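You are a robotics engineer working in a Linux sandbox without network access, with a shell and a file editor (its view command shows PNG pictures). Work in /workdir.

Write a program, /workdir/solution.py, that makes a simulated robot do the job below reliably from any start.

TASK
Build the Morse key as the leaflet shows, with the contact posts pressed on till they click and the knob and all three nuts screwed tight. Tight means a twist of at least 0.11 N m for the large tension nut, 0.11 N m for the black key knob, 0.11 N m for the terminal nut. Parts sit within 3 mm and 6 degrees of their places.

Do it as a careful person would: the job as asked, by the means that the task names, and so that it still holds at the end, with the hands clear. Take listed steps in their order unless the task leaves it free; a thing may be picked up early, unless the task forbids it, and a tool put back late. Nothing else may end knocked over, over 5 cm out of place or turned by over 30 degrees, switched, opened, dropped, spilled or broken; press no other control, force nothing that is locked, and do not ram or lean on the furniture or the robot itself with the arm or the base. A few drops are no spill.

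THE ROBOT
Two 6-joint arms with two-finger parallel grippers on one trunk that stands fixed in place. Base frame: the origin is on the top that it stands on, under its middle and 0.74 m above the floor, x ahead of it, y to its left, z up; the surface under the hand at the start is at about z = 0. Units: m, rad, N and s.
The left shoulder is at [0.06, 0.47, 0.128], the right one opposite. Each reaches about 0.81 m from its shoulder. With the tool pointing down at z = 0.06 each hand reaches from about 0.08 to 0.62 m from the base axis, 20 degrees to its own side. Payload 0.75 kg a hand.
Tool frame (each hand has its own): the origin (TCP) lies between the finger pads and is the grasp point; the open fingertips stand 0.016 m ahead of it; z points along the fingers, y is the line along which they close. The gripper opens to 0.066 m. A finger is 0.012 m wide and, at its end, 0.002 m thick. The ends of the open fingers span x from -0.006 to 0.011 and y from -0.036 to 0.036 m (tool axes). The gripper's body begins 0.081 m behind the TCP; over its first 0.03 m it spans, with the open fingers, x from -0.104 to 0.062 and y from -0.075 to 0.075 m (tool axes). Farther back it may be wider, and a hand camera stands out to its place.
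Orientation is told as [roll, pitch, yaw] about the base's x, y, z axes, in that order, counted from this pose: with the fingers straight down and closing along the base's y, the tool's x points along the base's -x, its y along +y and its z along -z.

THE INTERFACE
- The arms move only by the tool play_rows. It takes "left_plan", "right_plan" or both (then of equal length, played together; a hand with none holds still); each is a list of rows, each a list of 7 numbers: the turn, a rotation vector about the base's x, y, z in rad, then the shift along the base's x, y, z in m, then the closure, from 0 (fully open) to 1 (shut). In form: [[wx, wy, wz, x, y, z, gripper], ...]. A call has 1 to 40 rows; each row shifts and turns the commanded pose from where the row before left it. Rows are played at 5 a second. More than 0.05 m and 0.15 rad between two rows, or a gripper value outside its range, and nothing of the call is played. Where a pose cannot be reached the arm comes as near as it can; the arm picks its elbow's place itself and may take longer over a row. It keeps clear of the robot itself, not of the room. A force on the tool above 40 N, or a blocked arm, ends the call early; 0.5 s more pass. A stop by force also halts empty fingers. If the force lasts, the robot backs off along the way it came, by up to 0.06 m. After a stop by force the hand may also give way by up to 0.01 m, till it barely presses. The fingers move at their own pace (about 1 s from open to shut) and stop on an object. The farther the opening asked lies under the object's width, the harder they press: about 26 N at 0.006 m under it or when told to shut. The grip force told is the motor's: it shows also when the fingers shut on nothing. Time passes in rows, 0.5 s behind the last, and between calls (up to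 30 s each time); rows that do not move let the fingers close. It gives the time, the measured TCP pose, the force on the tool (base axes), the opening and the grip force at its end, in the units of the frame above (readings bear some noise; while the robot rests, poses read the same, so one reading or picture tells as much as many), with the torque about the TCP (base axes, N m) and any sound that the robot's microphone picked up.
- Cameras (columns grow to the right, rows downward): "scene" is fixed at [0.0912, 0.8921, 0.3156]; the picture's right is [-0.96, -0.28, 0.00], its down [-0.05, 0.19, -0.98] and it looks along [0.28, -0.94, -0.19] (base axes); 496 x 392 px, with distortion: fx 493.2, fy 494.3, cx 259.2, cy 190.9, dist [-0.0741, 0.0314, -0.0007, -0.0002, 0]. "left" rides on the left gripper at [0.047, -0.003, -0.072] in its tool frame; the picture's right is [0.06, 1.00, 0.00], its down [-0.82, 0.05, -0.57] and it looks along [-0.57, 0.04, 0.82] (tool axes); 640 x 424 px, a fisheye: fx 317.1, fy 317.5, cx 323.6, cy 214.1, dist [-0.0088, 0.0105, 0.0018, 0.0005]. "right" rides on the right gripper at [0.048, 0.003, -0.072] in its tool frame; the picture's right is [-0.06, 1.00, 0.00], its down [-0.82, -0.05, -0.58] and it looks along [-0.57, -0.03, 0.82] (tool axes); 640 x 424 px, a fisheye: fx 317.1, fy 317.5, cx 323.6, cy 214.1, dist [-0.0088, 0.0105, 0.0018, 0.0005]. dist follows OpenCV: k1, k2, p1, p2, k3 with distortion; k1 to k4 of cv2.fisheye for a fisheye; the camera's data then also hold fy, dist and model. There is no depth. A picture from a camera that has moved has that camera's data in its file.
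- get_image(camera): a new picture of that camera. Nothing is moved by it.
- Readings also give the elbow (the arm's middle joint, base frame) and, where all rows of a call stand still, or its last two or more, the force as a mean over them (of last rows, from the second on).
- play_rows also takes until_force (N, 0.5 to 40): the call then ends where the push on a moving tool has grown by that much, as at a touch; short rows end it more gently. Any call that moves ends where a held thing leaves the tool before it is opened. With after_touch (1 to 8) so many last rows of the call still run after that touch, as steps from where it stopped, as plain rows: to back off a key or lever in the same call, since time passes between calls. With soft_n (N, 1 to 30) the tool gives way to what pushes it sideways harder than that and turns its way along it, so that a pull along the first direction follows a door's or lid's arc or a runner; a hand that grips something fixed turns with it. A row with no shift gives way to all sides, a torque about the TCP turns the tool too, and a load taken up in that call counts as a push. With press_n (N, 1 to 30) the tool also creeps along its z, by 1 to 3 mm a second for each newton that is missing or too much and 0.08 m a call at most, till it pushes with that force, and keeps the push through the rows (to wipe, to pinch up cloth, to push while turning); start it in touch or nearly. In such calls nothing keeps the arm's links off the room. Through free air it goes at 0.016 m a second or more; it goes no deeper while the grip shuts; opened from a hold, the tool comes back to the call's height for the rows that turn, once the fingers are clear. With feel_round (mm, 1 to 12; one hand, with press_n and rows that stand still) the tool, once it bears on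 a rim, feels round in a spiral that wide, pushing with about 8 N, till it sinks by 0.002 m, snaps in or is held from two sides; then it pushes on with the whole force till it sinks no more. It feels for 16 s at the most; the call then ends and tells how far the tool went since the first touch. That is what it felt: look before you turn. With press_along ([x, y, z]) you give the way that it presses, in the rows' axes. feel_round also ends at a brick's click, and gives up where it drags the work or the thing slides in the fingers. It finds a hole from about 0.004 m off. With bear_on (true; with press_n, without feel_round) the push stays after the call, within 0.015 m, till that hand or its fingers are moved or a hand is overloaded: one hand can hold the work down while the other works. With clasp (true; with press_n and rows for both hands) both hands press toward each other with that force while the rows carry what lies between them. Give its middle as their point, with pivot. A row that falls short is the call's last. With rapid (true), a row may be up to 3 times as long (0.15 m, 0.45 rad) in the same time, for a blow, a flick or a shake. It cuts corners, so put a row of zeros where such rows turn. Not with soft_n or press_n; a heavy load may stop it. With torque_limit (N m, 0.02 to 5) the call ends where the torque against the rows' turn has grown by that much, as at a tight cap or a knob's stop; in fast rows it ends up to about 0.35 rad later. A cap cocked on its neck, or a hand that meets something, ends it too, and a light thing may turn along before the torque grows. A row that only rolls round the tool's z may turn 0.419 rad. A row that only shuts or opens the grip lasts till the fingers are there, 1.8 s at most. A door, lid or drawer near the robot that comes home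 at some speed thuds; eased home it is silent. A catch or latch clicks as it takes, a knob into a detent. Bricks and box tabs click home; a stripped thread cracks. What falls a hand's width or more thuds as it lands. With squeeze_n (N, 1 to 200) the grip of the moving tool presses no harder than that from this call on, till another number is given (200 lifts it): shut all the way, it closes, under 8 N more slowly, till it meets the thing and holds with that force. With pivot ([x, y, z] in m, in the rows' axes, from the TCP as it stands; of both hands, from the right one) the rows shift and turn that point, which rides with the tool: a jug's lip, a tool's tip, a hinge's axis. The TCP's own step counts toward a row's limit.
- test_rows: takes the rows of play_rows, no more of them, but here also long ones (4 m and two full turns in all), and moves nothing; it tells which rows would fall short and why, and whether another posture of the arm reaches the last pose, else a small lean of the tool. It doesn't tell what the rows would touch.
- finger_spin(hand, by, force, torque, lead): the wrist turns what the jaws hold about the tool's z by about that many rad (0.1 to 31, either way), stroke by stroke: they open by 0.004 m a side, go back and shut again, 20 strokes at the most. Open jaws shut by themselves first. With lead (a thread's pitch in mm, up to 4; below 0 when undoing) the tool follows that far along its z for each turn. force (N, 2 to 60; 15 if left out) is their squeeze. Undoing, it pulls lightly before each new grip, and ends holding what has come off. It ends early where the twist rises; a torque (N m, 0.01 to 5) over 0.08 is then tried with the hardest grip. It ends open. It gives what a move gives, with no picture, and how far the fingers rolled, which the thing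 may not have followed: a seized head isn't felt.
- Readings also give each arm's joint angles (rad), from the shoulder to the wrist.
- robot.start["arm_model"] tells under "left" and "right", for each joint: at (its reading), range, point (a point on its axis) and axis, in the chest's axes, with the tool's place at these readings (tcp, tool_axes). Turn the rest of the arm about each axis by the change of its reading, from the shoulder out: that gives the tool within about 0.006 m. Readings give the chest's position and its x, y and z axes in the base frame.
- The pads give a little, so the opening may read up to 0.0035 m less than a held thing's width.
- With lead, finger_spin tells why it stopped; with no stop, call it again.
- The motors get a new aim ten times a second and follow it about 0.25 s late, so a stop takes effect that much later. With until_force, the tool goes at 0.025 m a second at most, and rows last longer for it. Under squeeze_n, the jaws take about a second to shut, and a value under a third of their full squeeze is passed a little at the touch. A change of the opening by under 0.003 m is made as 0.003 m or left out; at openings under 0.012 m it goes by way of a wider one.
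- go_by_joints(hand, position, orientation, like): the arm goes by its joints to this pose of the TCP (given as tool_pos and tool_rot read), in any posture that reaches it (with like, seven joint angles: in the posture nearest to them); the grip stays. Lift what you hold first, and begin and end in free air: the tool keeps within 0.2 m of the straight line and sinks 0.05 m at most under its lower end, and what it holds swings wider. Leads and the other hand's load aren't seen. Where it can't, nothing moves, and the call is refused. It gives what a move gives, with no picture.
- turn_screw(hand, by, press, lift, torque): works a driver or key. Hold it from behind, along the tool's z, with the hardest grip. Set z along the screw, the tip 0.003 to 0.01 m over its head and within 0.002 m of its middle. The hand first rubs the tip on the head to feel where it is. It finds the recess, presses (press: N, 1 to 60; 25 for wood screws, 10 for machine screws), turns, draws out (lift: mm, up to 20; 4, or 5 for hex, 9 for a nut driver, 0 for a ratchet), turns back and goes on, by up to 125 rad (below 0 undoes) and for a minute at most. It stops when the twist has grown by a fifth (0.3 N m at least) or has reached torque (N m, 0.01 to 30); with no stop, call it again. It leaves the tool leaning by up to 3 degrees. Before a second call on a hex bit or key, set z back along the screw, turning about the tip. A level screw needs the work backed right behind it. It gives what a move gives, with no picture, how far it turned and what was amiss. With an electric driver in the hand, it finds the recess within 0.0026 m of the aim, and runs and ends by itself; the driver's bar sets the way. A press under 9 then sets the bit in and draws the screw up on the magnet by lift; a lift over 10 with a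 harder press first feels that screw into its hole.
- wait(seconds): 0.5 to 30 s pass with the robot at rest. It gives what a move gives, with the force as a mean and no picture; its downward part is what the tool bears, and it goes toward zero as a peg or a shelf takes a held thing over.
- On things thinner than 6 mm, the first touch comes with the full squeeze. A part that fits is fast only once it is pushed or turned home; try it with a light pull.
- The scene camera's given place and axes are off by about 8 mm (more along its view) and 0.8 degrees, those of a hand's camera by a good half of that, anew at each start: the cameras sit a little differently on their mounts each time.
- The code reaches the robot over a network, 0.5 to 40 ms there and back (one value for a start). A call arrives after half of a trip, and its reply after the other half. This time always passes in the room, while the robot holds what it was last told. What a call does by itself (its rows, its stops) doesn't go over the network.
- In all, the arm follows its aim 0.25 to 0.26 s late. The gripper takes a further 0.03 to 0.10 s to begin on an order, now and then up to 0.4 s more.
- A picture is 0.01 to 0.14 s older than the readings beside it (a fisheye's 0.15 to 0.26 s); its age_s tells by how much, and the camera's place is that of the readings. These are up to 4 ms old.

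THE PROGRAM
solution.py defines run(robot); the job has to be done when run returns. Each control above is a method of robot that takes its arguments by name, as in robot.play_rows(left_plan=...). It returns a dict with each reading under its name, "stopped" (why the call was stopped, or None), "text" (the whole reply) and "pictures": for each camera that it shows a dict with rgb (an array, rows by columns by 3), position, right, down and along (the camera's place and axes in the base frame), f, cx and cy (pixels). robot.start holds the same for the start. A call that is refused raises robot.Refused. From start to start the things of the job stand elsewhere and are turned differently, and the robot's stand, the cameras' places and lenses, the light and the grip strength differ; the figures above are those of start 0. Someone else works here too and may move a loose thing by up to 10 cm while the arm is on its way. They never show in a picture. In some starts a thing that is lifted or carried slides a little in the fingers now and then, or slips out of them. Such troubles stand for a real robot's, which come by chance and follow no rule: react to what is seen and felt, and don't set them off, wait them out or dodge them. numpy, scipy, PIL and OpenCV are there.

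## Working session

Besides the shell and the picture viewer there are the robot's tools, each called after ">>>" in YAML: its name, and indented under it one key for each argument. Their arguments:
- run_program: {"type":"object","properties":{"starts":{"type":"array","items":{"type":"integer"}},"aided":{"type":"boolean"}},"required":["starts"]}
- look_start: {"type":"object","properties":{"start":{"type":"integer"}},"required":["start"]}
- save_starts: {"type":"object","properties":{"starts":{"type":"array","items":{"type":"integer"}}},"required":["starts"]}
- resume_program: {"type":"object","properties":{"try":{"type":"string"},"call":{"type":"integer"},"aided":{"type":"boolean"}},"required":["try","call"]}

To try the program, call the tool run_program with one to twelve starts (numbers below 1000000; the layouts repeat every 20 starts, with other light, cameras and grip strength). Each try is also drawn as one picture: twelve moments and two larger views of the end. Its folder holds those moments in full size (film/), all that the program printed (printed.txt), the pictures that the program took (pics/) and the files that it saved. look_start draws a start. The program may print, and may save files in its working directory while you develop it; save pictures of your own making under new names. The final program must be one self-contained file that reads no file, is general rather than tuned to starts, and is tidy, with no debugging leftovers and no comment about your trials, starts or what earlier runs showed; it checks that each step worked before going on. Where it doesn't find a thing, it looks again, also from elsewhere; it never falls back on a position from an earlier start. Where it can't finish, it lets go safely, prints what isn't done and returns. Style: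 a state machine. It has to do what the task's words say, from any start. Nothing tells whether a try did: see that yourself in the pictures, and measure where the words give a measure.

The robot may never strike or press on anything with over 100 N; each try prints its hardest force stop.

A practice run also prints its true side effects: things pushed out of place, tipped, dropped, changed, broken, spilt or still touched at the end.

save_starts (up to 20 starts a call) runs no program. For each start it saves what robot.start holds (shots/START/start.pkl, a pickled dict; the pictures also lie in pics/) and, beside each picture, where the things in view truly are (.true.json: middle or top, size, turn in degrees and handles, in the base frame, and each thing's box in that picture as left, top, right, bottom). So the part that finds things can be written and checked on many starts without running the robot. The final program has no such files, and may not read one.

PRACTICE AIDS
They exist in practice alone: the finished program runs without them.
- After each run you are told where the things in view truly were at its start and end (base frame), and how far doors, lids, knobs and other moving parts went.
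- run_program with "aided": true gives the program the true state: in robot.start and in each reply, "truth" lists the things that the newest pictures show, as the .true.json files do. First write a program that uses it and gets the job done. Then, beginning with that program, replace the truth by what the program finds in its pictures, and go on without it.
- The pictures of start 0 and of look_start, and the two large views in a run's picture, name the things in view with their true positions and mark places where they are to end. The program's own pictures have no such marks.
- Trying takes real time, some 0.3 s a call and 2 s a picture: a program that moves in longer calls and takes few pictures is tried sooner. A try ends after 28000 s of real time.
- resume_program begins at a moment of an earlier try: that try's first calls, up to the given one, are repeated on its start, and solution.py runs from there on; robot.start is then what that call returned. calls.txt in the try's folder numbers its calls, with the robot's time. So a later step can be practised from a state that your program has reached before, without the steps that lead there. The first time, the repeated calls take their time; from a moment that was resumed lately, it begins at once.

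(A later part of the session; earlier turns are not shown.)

```bash
cd /workdir; ls -la . src dev runs; wc -l src/* dev/*.py
```

```text
.:
total 44
drwxr-xr-x  9 agent agent 4096 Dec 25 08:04 .
drwxr-xr-x 22 root  root  4096 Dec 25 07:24 ..
drwxr-xr-x  3 agent agent 4096 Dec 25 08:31 dev
drwxr-xr-x  2 agent agent 4096 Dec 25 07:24 pics
drwxr-xr-x 25 agent agent 4096 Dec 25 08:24 runs
drwxr-xr-x 22 agent agent 4096 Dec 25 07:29 shots
-rw-r--r--  1 agent agent 1304 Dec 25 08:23 solution.py
drwxr-xr-x  2 agent agent 4096 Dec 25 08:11 src
drwxr-xr-x  3 agent agent 4096 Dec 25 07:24 start0
drwxr-xr-x  2 agent agent 4096 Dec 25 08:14 tmp

dev:
total 52
drwxr-xr-x 3 agent agent 4096 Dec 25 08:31 .
drwxr-xr-x 9 agent agent 4096 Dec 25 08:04 ..
drwxr-xr-x 2 agent agent 4096 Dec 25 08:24 __pycache__
-rw-r--r-- 1 agent agent 2399 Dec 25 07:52 bundle.py
-rw-r--r-- 1 agent agent 1932 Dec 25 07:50 cal.py
-rw-r--r-- 1 agent agent 2749 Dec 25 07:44 devlib.py
-rw-r--r-- 1 agent agent 5402 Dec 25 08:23 exp.py
-rw-r--r-- 1 agent agent  790 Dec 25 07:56 kin0.py
-rw-r--r-- 1 agent agent 1655 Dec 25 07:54 lib.py
-rw-r--r-- 1 agent agent 1673 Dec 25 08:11 mock.py
-rw-r--r-- 1 agent agent  269 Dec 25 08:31 sn.py
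-rw-r--r-- 1 agent agent  617 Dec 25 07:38 view.py

runs:
total 100
drwxr-xr-x 25 agent agent 4096 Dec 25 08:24 .
drwxr-xr-x  9 agent agent 4096 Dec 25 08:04 ..
drwxr-xr-x  3 agent agent 4096 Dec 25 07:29 002_start1
drwxr-xr-x  4 agent agent 4096 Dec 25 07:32 003_start1
drwxr-xr-x  4 agent agent 4096 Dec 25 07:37 004_start1
drwxr-xr-x  4 agent agent 4096 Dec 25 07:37 004_start12
drwxr-xr-x  4 agent agent 4096 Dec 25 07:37 004_start16
drwxr-xr-x  4 agent agent 4096 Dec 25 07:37 004_start8
drwxr-xr-x  4 agent agent 4096 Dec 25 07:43 005_start12
drwxr-xr-x  4 agent agent 4096 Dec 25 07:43 005_start18
drwxr-xr-x  4 agent agent 4096 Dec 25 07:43 005_start2
drwxr-xr-x  4 agent agent 4096 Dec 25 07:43 005_start3
drwxr-xr-x  4 agent agent 4096 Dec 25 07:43 005_start4
drwxr-xr-x  4 agent agent 4096 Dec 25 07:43 005_start8
drwxr-xr-x  4 agent agent 4096 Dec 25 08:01 006_start1
drwxr-xr-x  4 agent agent 4096 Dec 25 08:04 007_start12
drwxr-xr-x  4 agent agent 4096 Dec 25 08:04 007_start20
drwxr-xr-x  4 agent agent 4096 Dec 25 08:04 007_start3
drwxr-xr-x  4 agent agent 4096 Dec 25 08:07 008_start12
drwxr-xr-x  4 agent agent 4096 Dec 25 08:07 008_start3
drwxr-xr-x  4 agent agent 4096 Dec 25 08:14 009_start1
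drwxr-xr-x  4 agent agent 4096 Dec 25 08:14 009_start4
drwxr-xr-x  4 agent agent 4096 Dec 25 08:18 010_start1
drwxr-xr-x  4 agent agent 4096 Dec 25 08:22 011_start1
drwxr-xr-x  4 agent agent 4096 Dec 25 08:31 012_start1

src:
total 52
drwxr-xr-x 2 agent agent  4096 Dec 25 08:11 .
drwxr-xr-x 9 agent agent  4096 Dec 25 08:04 ..
-rw-r--r-- 1 agent agent  2165 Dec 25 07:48 a_basics.py
-rw-r--r-- 1 agent agent  5177 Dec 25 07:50 b_shapes.py
-rw-r--r-- 1 agent agent  8086 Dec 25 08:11 c_vision.py
-rw-r--r-- 1 agent agent  3527 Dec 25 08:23 d_arm.py
-rw-r--r-- 1 agent agent  3719 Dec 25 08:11 e_kit.py
-rw-r--r-- 1 agent agent 10458 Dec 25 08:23 f_hand.py
-rw-r--r-- 1 agent agent  1522 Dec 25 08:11 g_scene.py
   91 src/a_basics.py
  103 src/b_shapes.py
  161 src/c_vision.py
   74 src/d_arm.py
   75 src/e_kit.py
  208 src/f_hand.py
   29 src/g_scene.py
   34 dev/bundle.py
   30 dev/cal.py
   58 dev/devlib.py
   88 dev/exp.py
   13 dev/kin0.py
   29 dev/lib.py
   28 dev/mock.py
    4 dev/sn.py
   10 dev/view.py
 1035 total
```

```bash
cd /workdir; cat src/a_basics.py src/b_shapes.py src/c_vision.py
```

```text
import math

import cv2
import numpy as np
from scipy import ndimage
from scipy.optimize import linear_sum_assignment
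from scipy.spatial.transform import Rotation

# --------------------------------------------------------------------------
# Poses (4 x 4 matrices, metres and radians)
# --------------------------------------------------------------------------

MM = 0.001
DEG = math.pi / 180
X, Y, Z = np.eye(3)
TOOL_DOWN = np.diag([-1.0, 1.0, -1.0])


def norm(v):
    return float(np.linalg.norm(v))


def unit(v):
    v = np.asarray(v, float)
    return v / (np.linalg.norm(v, axis=-1, keepdims=True) + 1e-12)


def skew(v):
    return np.array([[0, -v[2], v[1]], [v[2], 0, -v[0]], [-v[1], v[0], 0]])


def turn(w):
    """Rotation matrix of a rotation vector."""
    return cv2.Rodrigues(np.asarray(w, float))[0]


def turn_vector(R):
    return Rotation.from_matrix(R).as_rotvec()


def angle_between(a, b):
    return math.acos(max(-1.0, min(1.0, float(unit(a) @ unit(b)))))


def turn_onto(a, b):
    """The least rotation that takes direction a onto direction b."""
    axis = np.cross(a, b)
    if norm(axis) < 1e-9:
        axis = np.cross(a, X if abs(a[0]) < 0.9 else Y)
    return turn(unit(axis) * angle_between(a, b))


def pose(p=(0, 0, 0), R=None):
    T = np.eye(4)
    T[:3, 3] = p
    if R is not None:
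        T[:3, :3] = R
    return T


def inverse(T):
    return pose(-T[:3, :3].T @ T[:3, 3], T[:3, :3].T)


def apply(T, points):
    return np.asarray(points, float) @ T[:3, :3].T + T[:3, 3]


def moved(T, step):
    """T turned about its own origin by step[:3] and shifted by step[3:]."""
    return pose(T[:3, 3] + step[3:], turn(step[:3]) @ T[:3, :3])


def shifted(T, shift):
    return pose(T[:3, 3] + shift, T[:3, :3])


def step_between(A, B):
    """The step for which moved(A, step) is B."""
    return np.r_[turn_vector(B[:3, :3] @ A[:3, :3].T), B[:3, 3] - A[:3, 3]]


def heading(angle):
    return np.array([math.cos(angle), math.sin(angle), 0.0])


def tool_axes(yaw=0.0, lean=0.0):
    """Fingers down, closing line level; a lean above 0 lowers the camera's side."""
    return turn(Z * yaw) @ turn(-Y * lean) @ TOOL_DOWN


# --------------------------------------------------------------------------
# Shapes: unions of convex solids, with points along their edges
# --------------------------------------------------------------------------

HULL_PLANES = 14


class Solid:
    """The convex body between two polygons (given in mm) with equally many corners."""

    def __init__(self, low, high, spacing=2.5):
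        low, high = np.array(low, float) * MM, np.array(high, float) * MM
        self.corners = np.vstack([low, high])
        middle = self.corners.mean(0)
        low_next, high_next = np.roll(low, -1, 0), np.roll(high, -1, 0)
        spots = np.vstack([(low + high + low_next + high_next) / 4, low.mean(0), high.mean(0)])
        normals = unit(np.vstack([np.cross(high_next - low, high - low_next),
                                  np.cross(low - spots[-2], low_next - spots[-2]).sum(0),
                                  np.cross(high - spots[-1], high_next - spots[-1]).sum(0)]))
        normals *= np.sign(((spots - middle) * normals).sum(1))[:, None]
        n = len(low)
        sides = np.arange(n)
        start, end = np.vstack([low, high, low]), np.vstack([low_next, high_next, high])
        counts = np.maximum(1, np.round(np.linalg.norm(end - start, axis=1) / MM / spacing + 0.013)).astype(int)
        edge = np.repeat(np.arange(3 * n), counts)
        share = np.concatenate([(np.arange(c) + 0.5) / c for c in counts])
        first = np.r_[sides, sides, sides]
        second = np.r_[np.full(n, n), np.full(n, n + 1), np.roll(sides, 1)]
        self.edges = np.stack([start[edge] + share[:, None] * (end - start)[edge], unit(end - start)[edge],
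                               normals[first[edge]], normals[second[edge]]], 1)
        self.crease = (self.edges[:, 2] * self.edges[:, 3]).sum(1) < 0.9
        faces = np.r_[np.linspace(0, n, HULL_PLANES - 2, endpoint=False).astype(int), n, n + 1]
        inset = (0.35 * MM + 0.036 * norm(low[0] - spots[-2]) * (faces < n) * (n > 12))
        self.planes = np.c_[normals[faces], (normals * spots).sum(1)[faces] - inset]


def circle(radius, centre, axis=Z, count=36):
    across = turn_onto(Z, axis)
    angles = np.arange(count) * 2 * math.pi / count
    return centre + 1.002 * radius * (np.outer(np.cos(angles), across[:, 0]) + np.outer(np.sin(angles), across[:, 1]))


def lathe(profile, at=(0, 0, 0), axis=Z, count=36):
    """Solids of revolution from (radius, height) points in mm."""
    at = np.array(at, float)
    return [Solid(circle(r0, at + axis * z0, axis, count), circle(r1, at + axis * z1, axis, count), 1.5)
            for (r0, z0), (r1, z1) in zip(profile, profile[1:]) if z1 > z0]


def block(x0, x1, y0, y1, z0, z1, spacing=2.5):
    outline = [(x0, y0), (x1, y0), (x1, y1), (x0, y1)]
    return [Solid([c + (z0,) for c in outline], [c + (z1,) for c in outline], spacing)]


def rim(radius, at, normal=Z):
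    """The edge points of a hole's mouth in a face."""
    points = circle(radius, np.array(at, float), normal, 14) * MM
    along = unit(np.roll(points, -1, 0) - np.roll(points, 1, 0))
    normals = np.tile(normal, (len(points), 1))
    return np.stack([points, along, normals, normals], 1)


class Shape:
    def __init__(self, solids, rims=()):
        self.solids = solids
        self.edges = np.concatenate([s.edges for s in solids] + list(rims))
        self.crease = np.concatenate([s.crease for s in solids] + [np.ones(len(r), bool) for r in rims])
        self.hole = np.arange(len(self.edges)) >= sum(len(s.edges) for s in solids)
        self.planes = np.array([s.planes for s in solids])
        self.corners = np.vstack([s.corners for s in solids])

    def hides(self, points, eye):
        """Which points the shape hides from the eye (all in the shape's own frame)."""
        normals = self.planes[..., :3]
        room = self.planes[..., 3:] - normals @ points.T
        rate = normals @ (eye - points).T
        reach = room / np.where(np.abs(rate) < 1e-12, 1e-12, rate)
        enters = np.where(rate < 0, reach, 0.0).max(1).clip(0)
        leaves = np.where(rate >= 0, reach, 1.0).min(1).clip(None, 1)
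        return (leaves > enters).any(0)

    def seen_from(self, eye, outline_only=False):
        """Indices of the edge points that show."""
        sight = eye - self.edges[:, 0]
        first = (sight * self.edges[:, 2]).sum(1) > 0
        second = (sight * self.edges[:, 3]).sum(1) > 0
        shown = first != second
        if not outline_only:
            shown |= first & second & self.crease
        index = np.flatnonzero(shown)
        return index[~self.hides(self.edges[index, 0], eye)]


def finger(side):
    """A finger in the tool's frame, with its gripping edge at y = 0."""
    def level(near, far, inner, outer, z):
        return [(near, side * inner, z), (far, side * inner, z), (far, side * outer, z), (near, side * outer, z)]
    blade = Solid(level(8.32, -1.81, 0, 1.15, 16), level(23.35, -27.31, 6.97, 30.63, -56), 1.5)
    root = Solid(level(17, -27, 7, 32, -54), level(26, -27, 7, 36, -76))
    return Shape([blade, root] + lathe([(11.5, 6), (11.5, 28)], (16.5, 0, -49), Y * side, 24))


FINGERS = {side: finger(side) for side in (-1, 1)}
# --------------------------------------------------------------------------
# Pictures, and fitting shapes to the edges in them
# --------------------------------------------------------------------------

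OPPONENT = np.array([[0.3, 0.5, 0.2], [0.9, -0.9, 0.0], [0.3, 0.3, -0.6]], np.float32)
PEAKS = 4


class View:
    """A fisheye picture with the pose of its camera."""

    def __init__(self, picture):
        self.rgb = picture["rgb"]
        self.image = self.rgb.astype(np.float32)
        self.focal = np.array([picture["f"], picture.get("fy", picture["f"])])
        self.centre = np.array([picture["cx"], picture["cy"]])
        self.lens = np.array(picture["dist"][:4])
        axes = np.array([picture["right"], picture["down"], picture["along"]]).T
        self.told = pose(picture["position"], Rotation.from_matrix(axes).as_matrix())
        self.camera = self.told
        rows, columns = np.indices(self.rgb.shape[:2])
        self.free = (np.hypot(columns - self.centre[0], rows - self.centre[1]) < 1.05 * self.focal[0]).astype(np.uint8)

    def pixels(self, local):
        """Where points given in the camera's frame show."""
        off = np.hypot(local[..., 0], local[..., 1]) + 1e-12
        angle = np.arctan2(off, local[..., 2])
        square, k = np.minimum(angle * angle, 1.7), self.lens
        scale = angle * (1 + square * (k[0] + square * (k[1] + square * (k[2] + square * k[3])))) / off
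        return local[..., :2] * scale[..., None] * self.focal + self.centre

    def project(self, points):
        return self.pixels((np.asarray(points, float) - self.camera[:3, 3]) @ self.camera[:3, :3])

    def rays(self, pixels):
        flat = (np.asarray(pixels, float) - self.centre) / self.focal
        radius = np.linalg.norm(flat, axis=-1, keepdims=True) + 1e-12
        angle, k = radius, self.lens
        for _ in range(5):
            square = angle * angle
            angle = radius / (1 + square * (k[0] + square * (k[1] + square * (k[2] + square * k[3]))))
        return np.concatenate([flat / radius * np.sin(angle), np.cos(angle)], -1) @ self.camera[:3, :3].T

    def on_level(self, pixels, height):
        rays = self.rays(pixels)
        return self.camera[:3, 3] + rays * ((height - self.camera[2, 3]) / np.minimum(rays[..., 2:], -1e-3))

    def sample(self, image, pixels):
        grid = np.clip(np.atleast_2d(pixels), -9, 9999).astype(np.float32)
        found = cv2.remap(image, grid.reshape(len(grid), -1, 2), None, cv2.INTER_LINEAR)
        return found.reshape(np.shape(pixels)[:-1] + image.shape[2:])

    def shows(self, pixels):
        return self.sample(self.free, pixels) > 0 if len(pixels) else np.zeros(0, bool)


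def any_contrast(slope, level):
    return np.linalg.norm(slope @ OPPONENT.T, axis=-1) / (1.0 + 0.02 * level.mean(-1))


def darker_inside(slope, level):
    return slope.mean(-1) / (2.0 + 0.06 * level.mean(-1))


def brighter_inside(slope, level):
    return -darker_inside(slope, level)


def greener_outside(slope, level):
    red, green = level[..., 0] + 4, level[..., 1] + 4
    return (slope[..., 1] / green - slope[..., 0] / red) / 0.02


class Probes:
    """Edge points of a shape in one picture, each with the picture's edges found across it."""

    def __init__(self, view, shape, local, span, contrast=any_contrast, screens=(), chosen=None):
        self.view = view
        eye = inverse(local)[:3, 3]
        index = shape.seen_from(eye, contrast is not any_contrast)
        if chosen is not None:
            index = index[chosen[index]]
        index = index[view.shows(view.pixels(apply(local, shape.edges[index, 0])))]
        for screen, screen_local in screens:
            back = inverse(screen_local)
            index = index[~screen.hides(apply(back @ local, shape.edges[index, 0]), back[:3, 3])]
        edges = shape.edges[index]
        self.index, self.points = index, edges[:, 0]
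        self.pixels = view.pixels(apply(local, self.points))
        along = unit(view.pixels(apply(local, self.points + 1e-4 * edges[:, 1])) - self.pixels)
        outward = view.pixels(apply(local, self.points + 1e-4 * (edges[:, 2] + edges[:, 3]))) - self.pixels
        self.across = along[:, ::-1] * (1, -1)
        self.across *= np.where((self.across * outward).sum(1) < 0, -1, 1)[:, None]
        self.offsets = np.zeros((len(index), PEAKS))
        self.strengths = np.zeros((len(index), PEAKS))
        if len(index):
            self._search(along, span, contrast)

    def _search(self, along, span, contrast):
        stride = max(1.0, span / 14)
        steps = np.arange(-math.ceil(span / stride) - 2, math.ceil(span / stride) + 3) * stride
        line = self.pixels[:, None] + steps[None, :, None] * self.across[:, None]
        values = sum(self.view.sample(self.view.image, line + side * along[:, None]) for side in (-1.2, 0, 1.2)) / 3
        slope = (values[:, 2:] - values[:, :-2]) / 2
        level = (values[:, 2:] + values[:, 1:-1] + values[:, :-2]) / 3
        free = self.view.shows(line)
        strength = contrast(slope, level)
        before, here, after = strength[:, :-2], strength[:, 1:-1], strength[:, 2:]
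        peak = (here > before) & (here >= after) & (here > 0) & free[:, :-4] & free[:, 4:]
        size = np.linalg.norm(slope @ OPPONENT.T, axis=-1) if contrast is not greener_outside else strength
        bend = np.minimum(size[:, :-2] - 2 * size[:, 1:-1] + size[:, 2:], -1e-6)
        places = steps[2:-2] + stride * np.clip((size[:, :-2] - size[:, 2:]) / (2 * bend), -0.9, 0.9)
        here = np.where(peak, here, 0.0)
        best = np.argsort(-here, axis=1)[:, :PEAKS]
        self.offsets = np.take_along_axis(places, best, 1)
        strongest = np.take_along_axis(here, best, 1)
        self.strengths = strongest ** 2 / (strongest ** 2 + 1.0 + (0.25 * strongest[:, :1]) ** 2)

    def shift(self, local):
        """How far across its edge each point lies from where it was probed."""
        return ((self.view.pixels(apply(local, self.points)) - self.pixels) * self.across).sum(1)

    def match(self, shift, blur):
        """Each point's distance to the picture's edge, and how much it counts."""
        misses = self.offsets - shift[:, None]
        votes = self.strengths * np.exp(-0.5 * (misses / blur) ** 2)
        total = votes.sum(1)
        return (votes * misses).sum(1) / (total + 1e-9), total / (total + 0.15)

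    def support(self, shift, blur=0.9):
        return (self.strengths * np.exp(-0.5 * ((self.offsets - shift[:, None]) / blur) ** 2)).max(1)


def adjust(probe, place, start, spread, spans=(10, 4), centre=None):
    """Fit numbers to edges.

    place(numbers) gives shapes' poses in their cameras' frames, probe(poses, span) their Probes;
    spread tells how far each number is expected to lie from centre.
    Returns the numbers, their covariance and the support of each edge point.
    """
    numbers = np.array(start, float)
    centre = numbers.copy() if centre is None else centre
    prior = np.diag(1 / np.square(spread)) if np.ndim(spread) == 1 else np.linalg.inv(spread)
    for span in spans:
        poses = place(numbers)
        probes = probe(poses, span)
        nudged = [place(numbers + 1e-5 * e) for e in np.eye(len(numbers))]
        slopes = np.vstack([np.stack([p.shift(n[i]) for n in nudged], 1) for i, p in enumerate(probes)]) / 1e-5
        cuts = np.cumsum([len(p.points) for p in probes])[:-1]
        step = np.zeros(len(numbers))
        for blur in np.repeat(np.geomspace(0.45 * span, max(0.7, 0.12 * span), 4), 2):
            found = [p.match(s, blur) for p, s in zip(probes, np.split(slopes @ step, cuts))]
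            misses, weights = (np.concatenate(x) for x in zip(*found))
            weighted = slopes.T * (weights / (1.0 + blur * blur))
            information = weighted @ slopes + prior
            step += np.linalg.solve(information, weighted @ misses + prior @ (centre - numbers - step))
        support = [p.support(s) for p, s in zip(probes, np.split(slopes @ step, cuts))]
        numbers = numbers + step
    return numbers, np.linalg.inv(information), support
```

```bash
cd /workdir; cat src/d_arm.py src/e_kit.py
```

```text
# --------------------------------------------------------------------------
# An arm's kinematics
# --------------------------------------------------------------------------

MOVING_JOINTS = [0, 1, 3, 4, 5, 6]
TOOL_IN_WRIST = np.array([[0, 0, 1.0], [0, 1, 0], [-1, 0, 0]])
ELBOW_OFFSET = math.atan2(0.05955, 0.3)


def about(axis, angle):
    c, s = math.cos(angle), math.sin(angle)
    R = np.eye(3)
    i, j = (axis + 1) % 3, (axis + 2) % 3
    R[i, i], R[i, j], R[j, i], R[j, j] = c, -s, s, c
    return R


class Arm:
    """Waist, shoulder, elbow and a spherical wrist; the left arm's angles are mirrored onto the right's."""

    def __init__(self, start, side):
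        model = start["arm_model"][side]
        points = np.array(model["point"])
        mirror = math.copysign(1, model["axis"][0][2])
        self.signs = np.array([mirror, 1, 1, mirror, 1, mirror])
        self.limits = np.array(model["range"])[MOVING_JOINTS]
        self.shoulder = points[1] + start["chest position"]
        self.upper = norm(points[3] - points[1])
        self.fore = norm(points[5] - points[3])
        self.hand = norm(model["tcp"] - points[5])

    def angles(self, reading):
        return np.array(reading)[MOVING_JOINTS] * self.signs

    def forward(self, q):
        """The tool's pose, and its turn and shift per radian of each joint."""
        waist = about(2, q[0])
        elbow = self.shoulder + self.upper * (waist @ about(1, q[1] + ELBOW_OFFSET))[:, 2]
        forearm = waist @ about(1, q[1] + q[2] - math.pi / 2)
        wrist = elbow + self.fore * forearm[:, 0]
        rolled = forearm @ about(0, q[3])
        hand = rolled @ about(1, q[4]) @ about(0, q[5])
        tcp = wrist + self.hand * hand[:, 0]
        axes = np.array([Z, waist[:, 1], waist[:, 1], forearm[:, 0], rolled[:, 1], hand[:, 0]])
        places = np.array([self.shoulder, self.shoulder, elbow, wrist, wrist, wrist])
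        return pose(tcp, hand @ TOOL_IN_WRIST), np.vstack([axes.T, np.cross(axes, tcp - places).T])

    def backward(self, T):
        """The joint angles for a tool pose with the elbow up, or None out of reach."""
        way = T[:3, 3] - self.hand * T[:3, 2] - self.shoulder
        span = norm(way)
        if not 0.1 < span < self.upper + self.fore - 1e-4:
            return None
        waist = math.atan2(way[1], way[0])
        rise = math.atan2(way[2], math.hypot(way[0], way[1]))
        upper = rise + math.acos((self.upper ** 2 + span ** 2 - self.fore ** 2) / (2 * self.upper * span))
        fore = rise - math.acos((self.fore ** 2 + span ** 2 - self.upper ** 2) / (2 * self.fore * span))
        shoulder = math.pi / 2 - upper - ELBOW_OFFSET
        W = (about(2, waist) @ about(1, -fore)).T @ T[:3, :3] @ TOOL_IN_WRIST.T
        return np.array([waist, shoulder, math.pi / 2 - fore - shoulder, math.atan2(W[1, 0], -W[2, 0]),
                         math.acos(max(-1.0, min(1.0, W[0, 0]))), math.atan2(W[0, 1], W[0, 2])])

    def loads(self, q):
        """The weight's torque on shoulder and elbow."""
        elbow = 3.65 * math.sin(q[1] + q[2])
        return np.array([elbow + 6.5 * math.sin(q[1] + ELBOW_OFFSET), elbow])

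    def sag(self, q):
        """How far each joint's aim has to lie from where the joint is to rest."""
        return -np.array([0, 3.3e-3 * self.loads(q)[0], 5e-3, 0, 1.5e-3, 0])

    def play(self, q):
        """How far each joint's aim runs ahead before friction lets the joint follow."""
        return np.array([3.5, 10 + 1.3 * self.loads(q)[0], 7.5, 3, 5.5, 3.5]) * 1e-3
# --------------------------------------------------------------------------
# The kit. Its frame lies on the table under the base's middle, x toward the terminals.
# --------------------------------------------------------------------------

BOARD_HALF = np.array([0.140, 0.300])
BOARD_TOP = 0.010
BASE_HALF = np.array([0.078, 0.052])
BASE_TOP = 0.0284
FRONT_PIN, REAR_PIN, ROD = (-42.3, 0), (50.5, 0), (-14.1, 0)
CRADLE_PINS = (14.1, -23.2), (14.1, 23.2)
LINE, EARTH = (58.5, -38.2), (58.5, 38.2)
LEVER_STUD, LEVER_HOLE, LEVER_AXLE = -62.3, -6.6, 21.5


def pin(at, low, top):
    return lathe([(2.4, low), (2.4, top - 2), (1.1, top)], at + (0,), count=18)


def rectangle(x, y, z):
    return [(-x, -y, z), (x, -y, z), (x, y, z), (-x, y, z)]


def cradle_shape():
    solids = block(-10, 10, -30, 30, 0, 7)
    for y0, y1 in ((-15.1, -7.1), (7.1, 15.1)):
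        solids += block(-10, 10, y0, y1, 7, 22.2)
        for (x0, x1), (a, b) in (((-10, -3.3), (-8.15, -5.5)), ((3.3, 10), (5.5, 8.15))):
            solids += block(x0, x1, y0, y1, 22.2, 30.75)
            solids.append(Solid([(x0, y0, 30.75), (x1, y0, 30.75), (x1, y1, 30.75), (x0, y1, 30.75)],
                                [(a, y0, 33), (b, y0, 33), (b, y1, 33), (a, y1, 33)]))
    return Shape(solids, [rim(2.9, (0, y, 7)) for y in (-23.25, 23.25)])


def lever_shape():
    solids = block(-70, 70, -5.9, 5.9, 0, 9.8, 3) + pin((LEVER_STUD, 0), 9.8, 24)
    return Shape(solids + lathe([(2.4, -17), (2.4, 17)], (LEVER_AXLE, 0, 5), Y, 18), [rim(3.5, (LEVER_HOLE, 0, 9.8))])


def turned_shape(profile, lower_hole, upper_hole):
    holes = [rim(r, (0, 0, z), way) for r, z, way in ((lower_hole, 0, -Z), (upper_hole, profile[-1][1], Z)) if r]
    return Shape(lathe(profile), holes)


BOARD = Shape(block(-139.2, 139.2, -299.2, 299.2, 0, 10, 6))
BASE = Shape([Solid(rectangle(78, 52, 10), rectangle(78, 52, 25.85), 3),
              Solid(rectangle(78, 52, 25.85), rectangle(75.3, 49.3, 28.5), 3)])
FITTINGS = Shape(pin(FRONT_PIN, 33.9, 36) + pin(REAR_PIN, 33.9, 36) + pin(ROD, 61, 75.3)
                 + [s for at in CRADLE_PINS for s in pin(at, 36.9, 39)]
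                 + [s for at in (LINE, EARTH)
                    for s in pin(at, 37.9, 50.8) + lathe([(7.95, 28.5), (7.95, 29.25)], at + (0,))])


class Kind:
    """A kind of part; its frame lies in its underside, z up as it is fitted."""

    def __init__(self, name, shape, grip_band, grip_width):
        self.name, self.shape = name, shape
        self.grip_band, self.grip_width = np.array(grip_band) * MM, grip_width * MM
        self.height = shape.corners[:, 2].max()
        self.radius = np.hypot(*shape.corners[:, :2].T).max()


POST = Kind("contact post", turned_shape([(7, 0), (7, 17), (3, 20)], 3.2, 0), (0, 17), 14)
SPRING = Kind("coil spring", turned_shape([(5.9, 0), (5.9, 20)], 4.3, 4.3), (0, 20), 12)
CRADLE = Kind("brass bearing cradle", cradle_shape(), (7, 30), 30)
RED = Kind("red collar", turned_shape([(7.5, 0), (7.5, 9.8)], 2.9, 2.9), (0, 9.8), 15)
GREEN = Kind("green collar", RED.shape, (0, 9.8), 15)
NUT = Kind("terminal nut", turned_shape([(5.7, 0), (5.7, 4.1), (8.2, 4.1), (8.2, 13)], 3.2, 2.58), (4.1, 13), 16.4)
LEVER = Kind("brass key lever", lever_shape(), (0, 9.8), 12)
PLATE = Kind("brown finger plate", turned_shape([(20, 0), (20, 4.3)], 2.85, 2.85), (0, 4.3), 40)
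BUSH = Kind("white bush", turned_shape([(8, 0), (8, 7.8)], 2.85, 2.85), (0, 7.8), 16)
KNOB = Kind("black key knob", turned_shape([(7.1, 0), (7.1, 11), (13.5, 13.8), (13.5, 22.5), (9.7, 26.3), (1, 28.3)], 3, 0),
            (13.8, 22.5), 27)
TENSION_NUT = Kind("large tension nut", turned_shape([(5.7, 0), (5.7, 4.1), (10.7, 4.1), (10.7, 13)], 3.2, 2.58),
                   (4.1, 13), 21.4)
```

```bash
cd /workdir; cat src/f_hand.py src/g_scene.py
```

```text
# --------------------------------------------------------------------------
# Where the hands truly are: a filter over the arms' errors, fed by pictures of the kit
# --------------------------------------------------------------------------

OFFSETS, SHIFT, BENDS, LOCAL = slice(0, 6), slice(6, 9), slice(9, 11), slice(11, 17)
LOCAL_SPREAD = np.r_[[0.3 * DEG] * 3, [1.0 * MM] * 3]
ARM_SPREAD = np.r_[np.array([1.0, 1.2, 1.5, 2.0, 2.5, 2.5]) * DEG, [1.5 * MM] * 3, [0.002, 0.004], LOCAL_SPREAD]
LOCAL_RANGE = 0.6


class Calibration:
    """The robot's place in the kit's frame, and each arm's joint offsets, bending and local error."""

    def __init__(self):
        self.numbers = np.zeros(3 + 2 * len(ARM_SPREAD))
        self.cover = np.diag(np.square(np.r_[20 * MM, 20 * MM, 3 * DEG, ARM_SPREAD, ARM_SPREAD]))
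        self.own = {"left": 3 + np.arange(17), "right": 20 + np.arange(17)}
        self.seen_at = {"left": np.zeros(6), "right": np.zeros(6)}

    def robot(self):
        return pose((self.numbers[0], self.numbers[1], 0), about(2, self.numbers[2]))

    def nearness(self, hand, q):
        return math.exp(-norm(q - self.seen_at[hand.side]) / LOCAL_RANGE)

    def true_angles(self, hand, q):
        own = self.numbers[self.own[hand.side]]
        return q + own[OFFSETS] + np.r_[0, own[BENDS] * hand.arm.loads(q), 0, 0, 0]

    def tool(self, hand, q):
        own = self.numbers[self.own[hand.side]]
        T = self.robot() @ shifted(hand.arm.forward(self.true_angles(hand, q))[0], own[SHIFT])
        return moved(T, own[LOCAL] * self.nearness(hand, q))

    def angles(self, hand, T):
        """The joint readings at which the tool truly has this pose, or None."""
        own = self.numbers[self.own[hand.side]]
        q, share = None, 0.0
        for _ in range(2):
            true = hand.arm.backward(shifted(inverse(self.robot()) @ moved(T, -share * own[LOCAL]), -own[SHIFT]))
            if true is None:
                return None
            q = 2 * true - self.true_angles(hand, true)
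            share = self.nearness(hand, q)
        return q

    def expect(self, hand):
        """Carry the local error over to the hand's posture; return the tool's sensitivity to all numbers."""
        own = self.own[hand.side]
        keep = np.ones(len(self.numbers))
        keep[own[LOCAL]] = share = self.nearness(hand, hand.q)
        self.numbers *= keep
        self.cover *= np.outer(keep, keep)
        self.cover[own[LOCAL], own[LOCAL]] += (1.02 - share ** 2) * LOCAL_SPREAD ** 2
        self.seen_at[hand.side] = hand.q
        R = about(2, self.numbers[2])
        T, J = hand.arm.forward(self.true_angles(hand, hand.q))
        J = np.vstack([R @ J[:3], R @ J[3:]])
        H = np.zeros((6, len(self.numbers)))
        H[3:5, :2], H[:, 2] = np.eye(2), np.r_[Z, np.cross(Z, R @ T[:3, 3])]
        H[:, own] = np.c_[J, np.vstack([np.zeros((3, 3)), R]), J[:, 1:3] * hand.arm.loads(hand.q), np.eye(6)]
        return H

    def learn(self, H, step, cover):
        """Take in that the tool lay by step from where it was expected, known to within cover."""
        expected = H @ self.cover @ H.T
        gain = self.cover @ H.T @ np.linalg.inv(expected)
        self.numbers += gain @ step
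        self.cover -= gain @ (expected - cover) @ gain.T
        self.cover = (self.cover + self.cover.T) / 2


# --------------------------------------------------------------------------
# A hand: moving it in spite of its joints' friction, and its camera
# --------------------------------------------------------------------------

OPEN = 0.066
ROW_TURN, ROW_SHIFT, MOST_ROWS = 0.145, 0.045, 40
JITTER = np.array([1, 2, 2, 1.8, 3, 3]) * 1e-3
JOINT_CHOICES = [np.flatnonzero([n >> j & 1 for j in range(6)]) for n in range(64)]


class Hand:
    def __init__(self, robot, side, calibration):
        self.robot, self.side, self.calibration = robot, side, calibration
        self.arm = Arm(robot.start, side)
        self.slack = np.zeros(6)
        self.closure = 0.0
        self.read(robot.start)
        self.mount = inverse(self.told) @ View(robot.start["pictures"][side]).told

    def read(self, reply):
        self.reply = reply
        get = lambda name: reply[f"{self.side}_{name}"]
        self.told = pose(get("tool_pos"), Rotation.from_euler("xyz", get("tool_rot")).as_matrix() @ TOOL_DOWN)
        self.gap, self.force = get("finger_gap"), np.array(get("ft_force"))
        coarse = self.arm.angles(get("joint angles"))
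        T, J = self.arm.forward(coarse)
        weighted = J.T * np.array([1, 1, 1, 60, 60, 60])
        self.q = coarse + np.linalg.solve(weighted @ J + 0.3 * np.eye(6), weighted @ step_between(T, self.told))

    @property
    def tool(self):
        return self.calibration.tool(self, self.q)

    def angles(self, T):
        return self.calibration.angles(self, T)

    def play(self, aims, closures=None, **options):
        """Play the rows between successive aims of the joints."""
        poses = [self.arm.forward(aim)[0] for aim in aims]
        closures = [self.closure] * len(aims) if closures is None else closures
        rows = []
        for a, b, closure in zip(poses, poses[1:], closures):
            step = step_between(a, b)
            count = math.ceil(max(norm(step[:3]) / ROW_TURN, norm(step[3:]) / ROW_SHIFT, 1e-9))
            rows += [[float(x) for x in step / count] + [float(closure)]] * count
        for first in range(0, len(rows), MOST_ROWS):
            self.read(self.robot.play_rows(**{f"{self.side}_plan": rows[first:first + MOST_ROWS]}, **options))
            if self.reply["stopped"]:
                break

    def drive(self, path, rest=1, take_up=1.0, **options):
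        """Follow a path of joint readings; a moving joint's aim leads by its friction, an idle one's is centred."""
        began = last = self.q
        aims = [last + self.arm.sag(last) + self.slack]
        for q in path:
            slack = take_up * np.clip((q - last) / 3e-4, -1, 1) * self.arm.play(q)
            aims.append(q + self.arm.sag(q) + slack)
            last = q
        self.play(aims + [aims[-1]] * rest, **options)
        play = self.arm.play(self.q)
        slack = np.clip(slack + last - self.q, -play, play)
        way = np.sign(self.q - began)
        if len(path) == 1 or np.array_equal(way, np.sign(last - path[-2])) or True:
            way = way if len(path) == 1 else np.where(way == np.sign(last - path[-2]), way, 0)
            trust = np.clip(np.abs(self.q - began) / JITTER / 4 - 0.2, 0, 0.8) * np.abs(way)
            slack += trust * (way * play - slack)
        self.slack = slack

    def correction(self, goal, point, tolerance):
        """The small joint step toward a pose that least suffers from friction, and the error it is to mend."""
        T = self.tool
        arm = T[:3, :3] @ point
        error = np.r_[step_between(T, goal)[:3], apply(goal, point) - apply(T, point)] / tolerance
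        R = self.calibration.robot()[:3, :3]
        J = self.arm.forward(self.calibration.true_angles(self, self.q))[1]
        J = np.vstack([R @ J[:3], R @ J[3:] - skew(arm) @ R @ J[:3]]) / tolerance[:, None]
        play, best = self.arm.play(self.q), (np.inf, None)
        for joints in JOINT_CHOICES:
            step = np.zeros(6)
            step[joints] = np.linalg.solve(J[:, joints].T @ J[:, joints] + 50 * np.eye(len(joints)), J[:, joints].T @ error)
            doubt = (0.8 * JITTER + 0.08 * np.abs(np.sign(step) * play - self.slack)) * (step != 0)
            cost = np.square(J @ step - error).sum() + np.square(J * doubt).sum()
            if cost < best[0] and (len(joints) or np.abs(error).max() < 1):
                best = (cost, step)
        return best[1], error

    def settle(self, goal, point=(0, 0, 0.012), across=0.5 * MM, height=1.0 * MM, tilt=0.8 * DEG, tries=7):
        """Bring a point that rides with the tool onto its place in the goal pose."""
        tolerance = np.array([tilt, tilt, tilt, across, across, height])
        for _ in range(tries):
            step, error = self.correction(goal, np.array(point), tolerance)
            if np.abs(error).max() < 1:
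                return True
            self.drive([self.q + (0.7 if np.abs(error).max() < 3 else 1) * step], take_up=0.9)
        return False

    def line(self, goal, pace=0.02):
        """Joint readings along the straight way to a pose."""
        start = self.tool
        step = step_between(start, goal)
        count = math.ceil(max(norm(step[3:]) / pace, norm(step[:3]) / (3 * pace), 1e-9))
        return [self.angles(moved(start, step * (k + 1) / count)) for k in range(count)]

    def grip(self, gap, **options):
        self.closure = float(np.clip(1 - gap / OPEN, 0, 1))
        self.play([self.q, self.q], **options)

    def finger_poses(self):
        """The fingers' shapes with their poses in the camera's frame."""
        return [(FINGERS[side], inverse(self.mount) @ pose(Y * side * self.gap / 2)) for side in (-1, 1)]

    def picture(self):
        view = View(self.robot.get_image(camera=self.side)["pictures"][self.side])
        view.camera = self.tool @ self.mount
        view.gap = self.gap
        return view

    def mask_fingers(self, view):
        for shape, local in self.finger_poses():
            for solid in shape.solids:
                outline = cv2.convexHull(np.round(view.pixels(apply(local, solid.edges[:, 0]))).astype(np.int32))
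                cv2.fillConvexPoly(view.free, outline, 0)
        view.free = cv2.erode(view.free, np.ones((5, 5), np.uint8))

    def fit_mount(self, views, spans=(45, 20, 8, 3)):
        """Find the camera's true place on the hand from the fingers' outlines."""
        cases = [(view, FINGERS[side], pose(Y * side * view.gap / 2)) for view in views for side in (-1, 1)]
        points = FINGERS[1].edges[:, 0]
        blade = (np.arange(len(points)) < len(FINGERS[1].solids[0].edges)) & (points[:, 2] > -0.045)
        chosen = blade & ((points[:, 0] < 0) | (points[:, 2] > -0.026))
        place = lambda x: [inverse(moved(self.mount, x)) @ finger for _, _, finger in cases]
        probe = lambda poses, span: [Probes(view, shape, local, span, darker_inside, chosen=chosen)
                                     for (view, shape, _), local in zip(cases, poses)]
        step, _, support = adjust(probe, place, np.zeros(6), np.r_[[0.5 * DEG] * 3, [5 * MM] * 3], spans)
        self.mount = moved(self.mount, step)
        return np.concatenate(support).mean()
# --------------------------------------------------------------------------
# Finding the camera's pose from the kit
# --------------------------------------------------------------------------


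def register(hand, view, screens=()):
    """Measure the hand's pose from the board and base in its picture; screens are shapes that may hide them."""
    calibration = hand.calibration
    H = calibration.expect(hand)
    expected, tool = H @ calibration.cover @ H.T, hand.tool
    doubt = math.sqrt(np.trace(expected[3:, 3:])) / max(0.08, view.camera[2, 3]) + math.sqrt(np.trace(expected[:3, :3]))
    spans = [span for span in (70, 30, 12) if span < 5 * doubt * view.focal[0]] + [6, 3]

    def probe(poses, span):
        local = poses[0]
        hiding = [(shape, local @ T) for shape, T in screens]
        return [Probes(view, BOARD, local, span, greener_outside, hiding + [(BASE, local)]),
                Probes(view, BASE, local, span, darker_inside, hiding + [(FITTINGS, local)]),
                Probes(view, FITTINGS, local, span, brighter_inside, hiding, np.full(len(FITTINGS.edges), span < 15))]

    place = lambda x: [inverse(moved(tool, x) @ hand.mount)] * 3
    step, cover, support = adjust(probe, place, np.zeros(6), expected, spans)
    support = np.concatenate(support)
    sound = len(support) > 20 and support.mean() > 0.4
    if sound:
        calibration.learn(H, step, cover)
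    view.camera = hand.tool @ hand.mount
    view.step, view.support, view.cover = step, support, cover
    return sound
```

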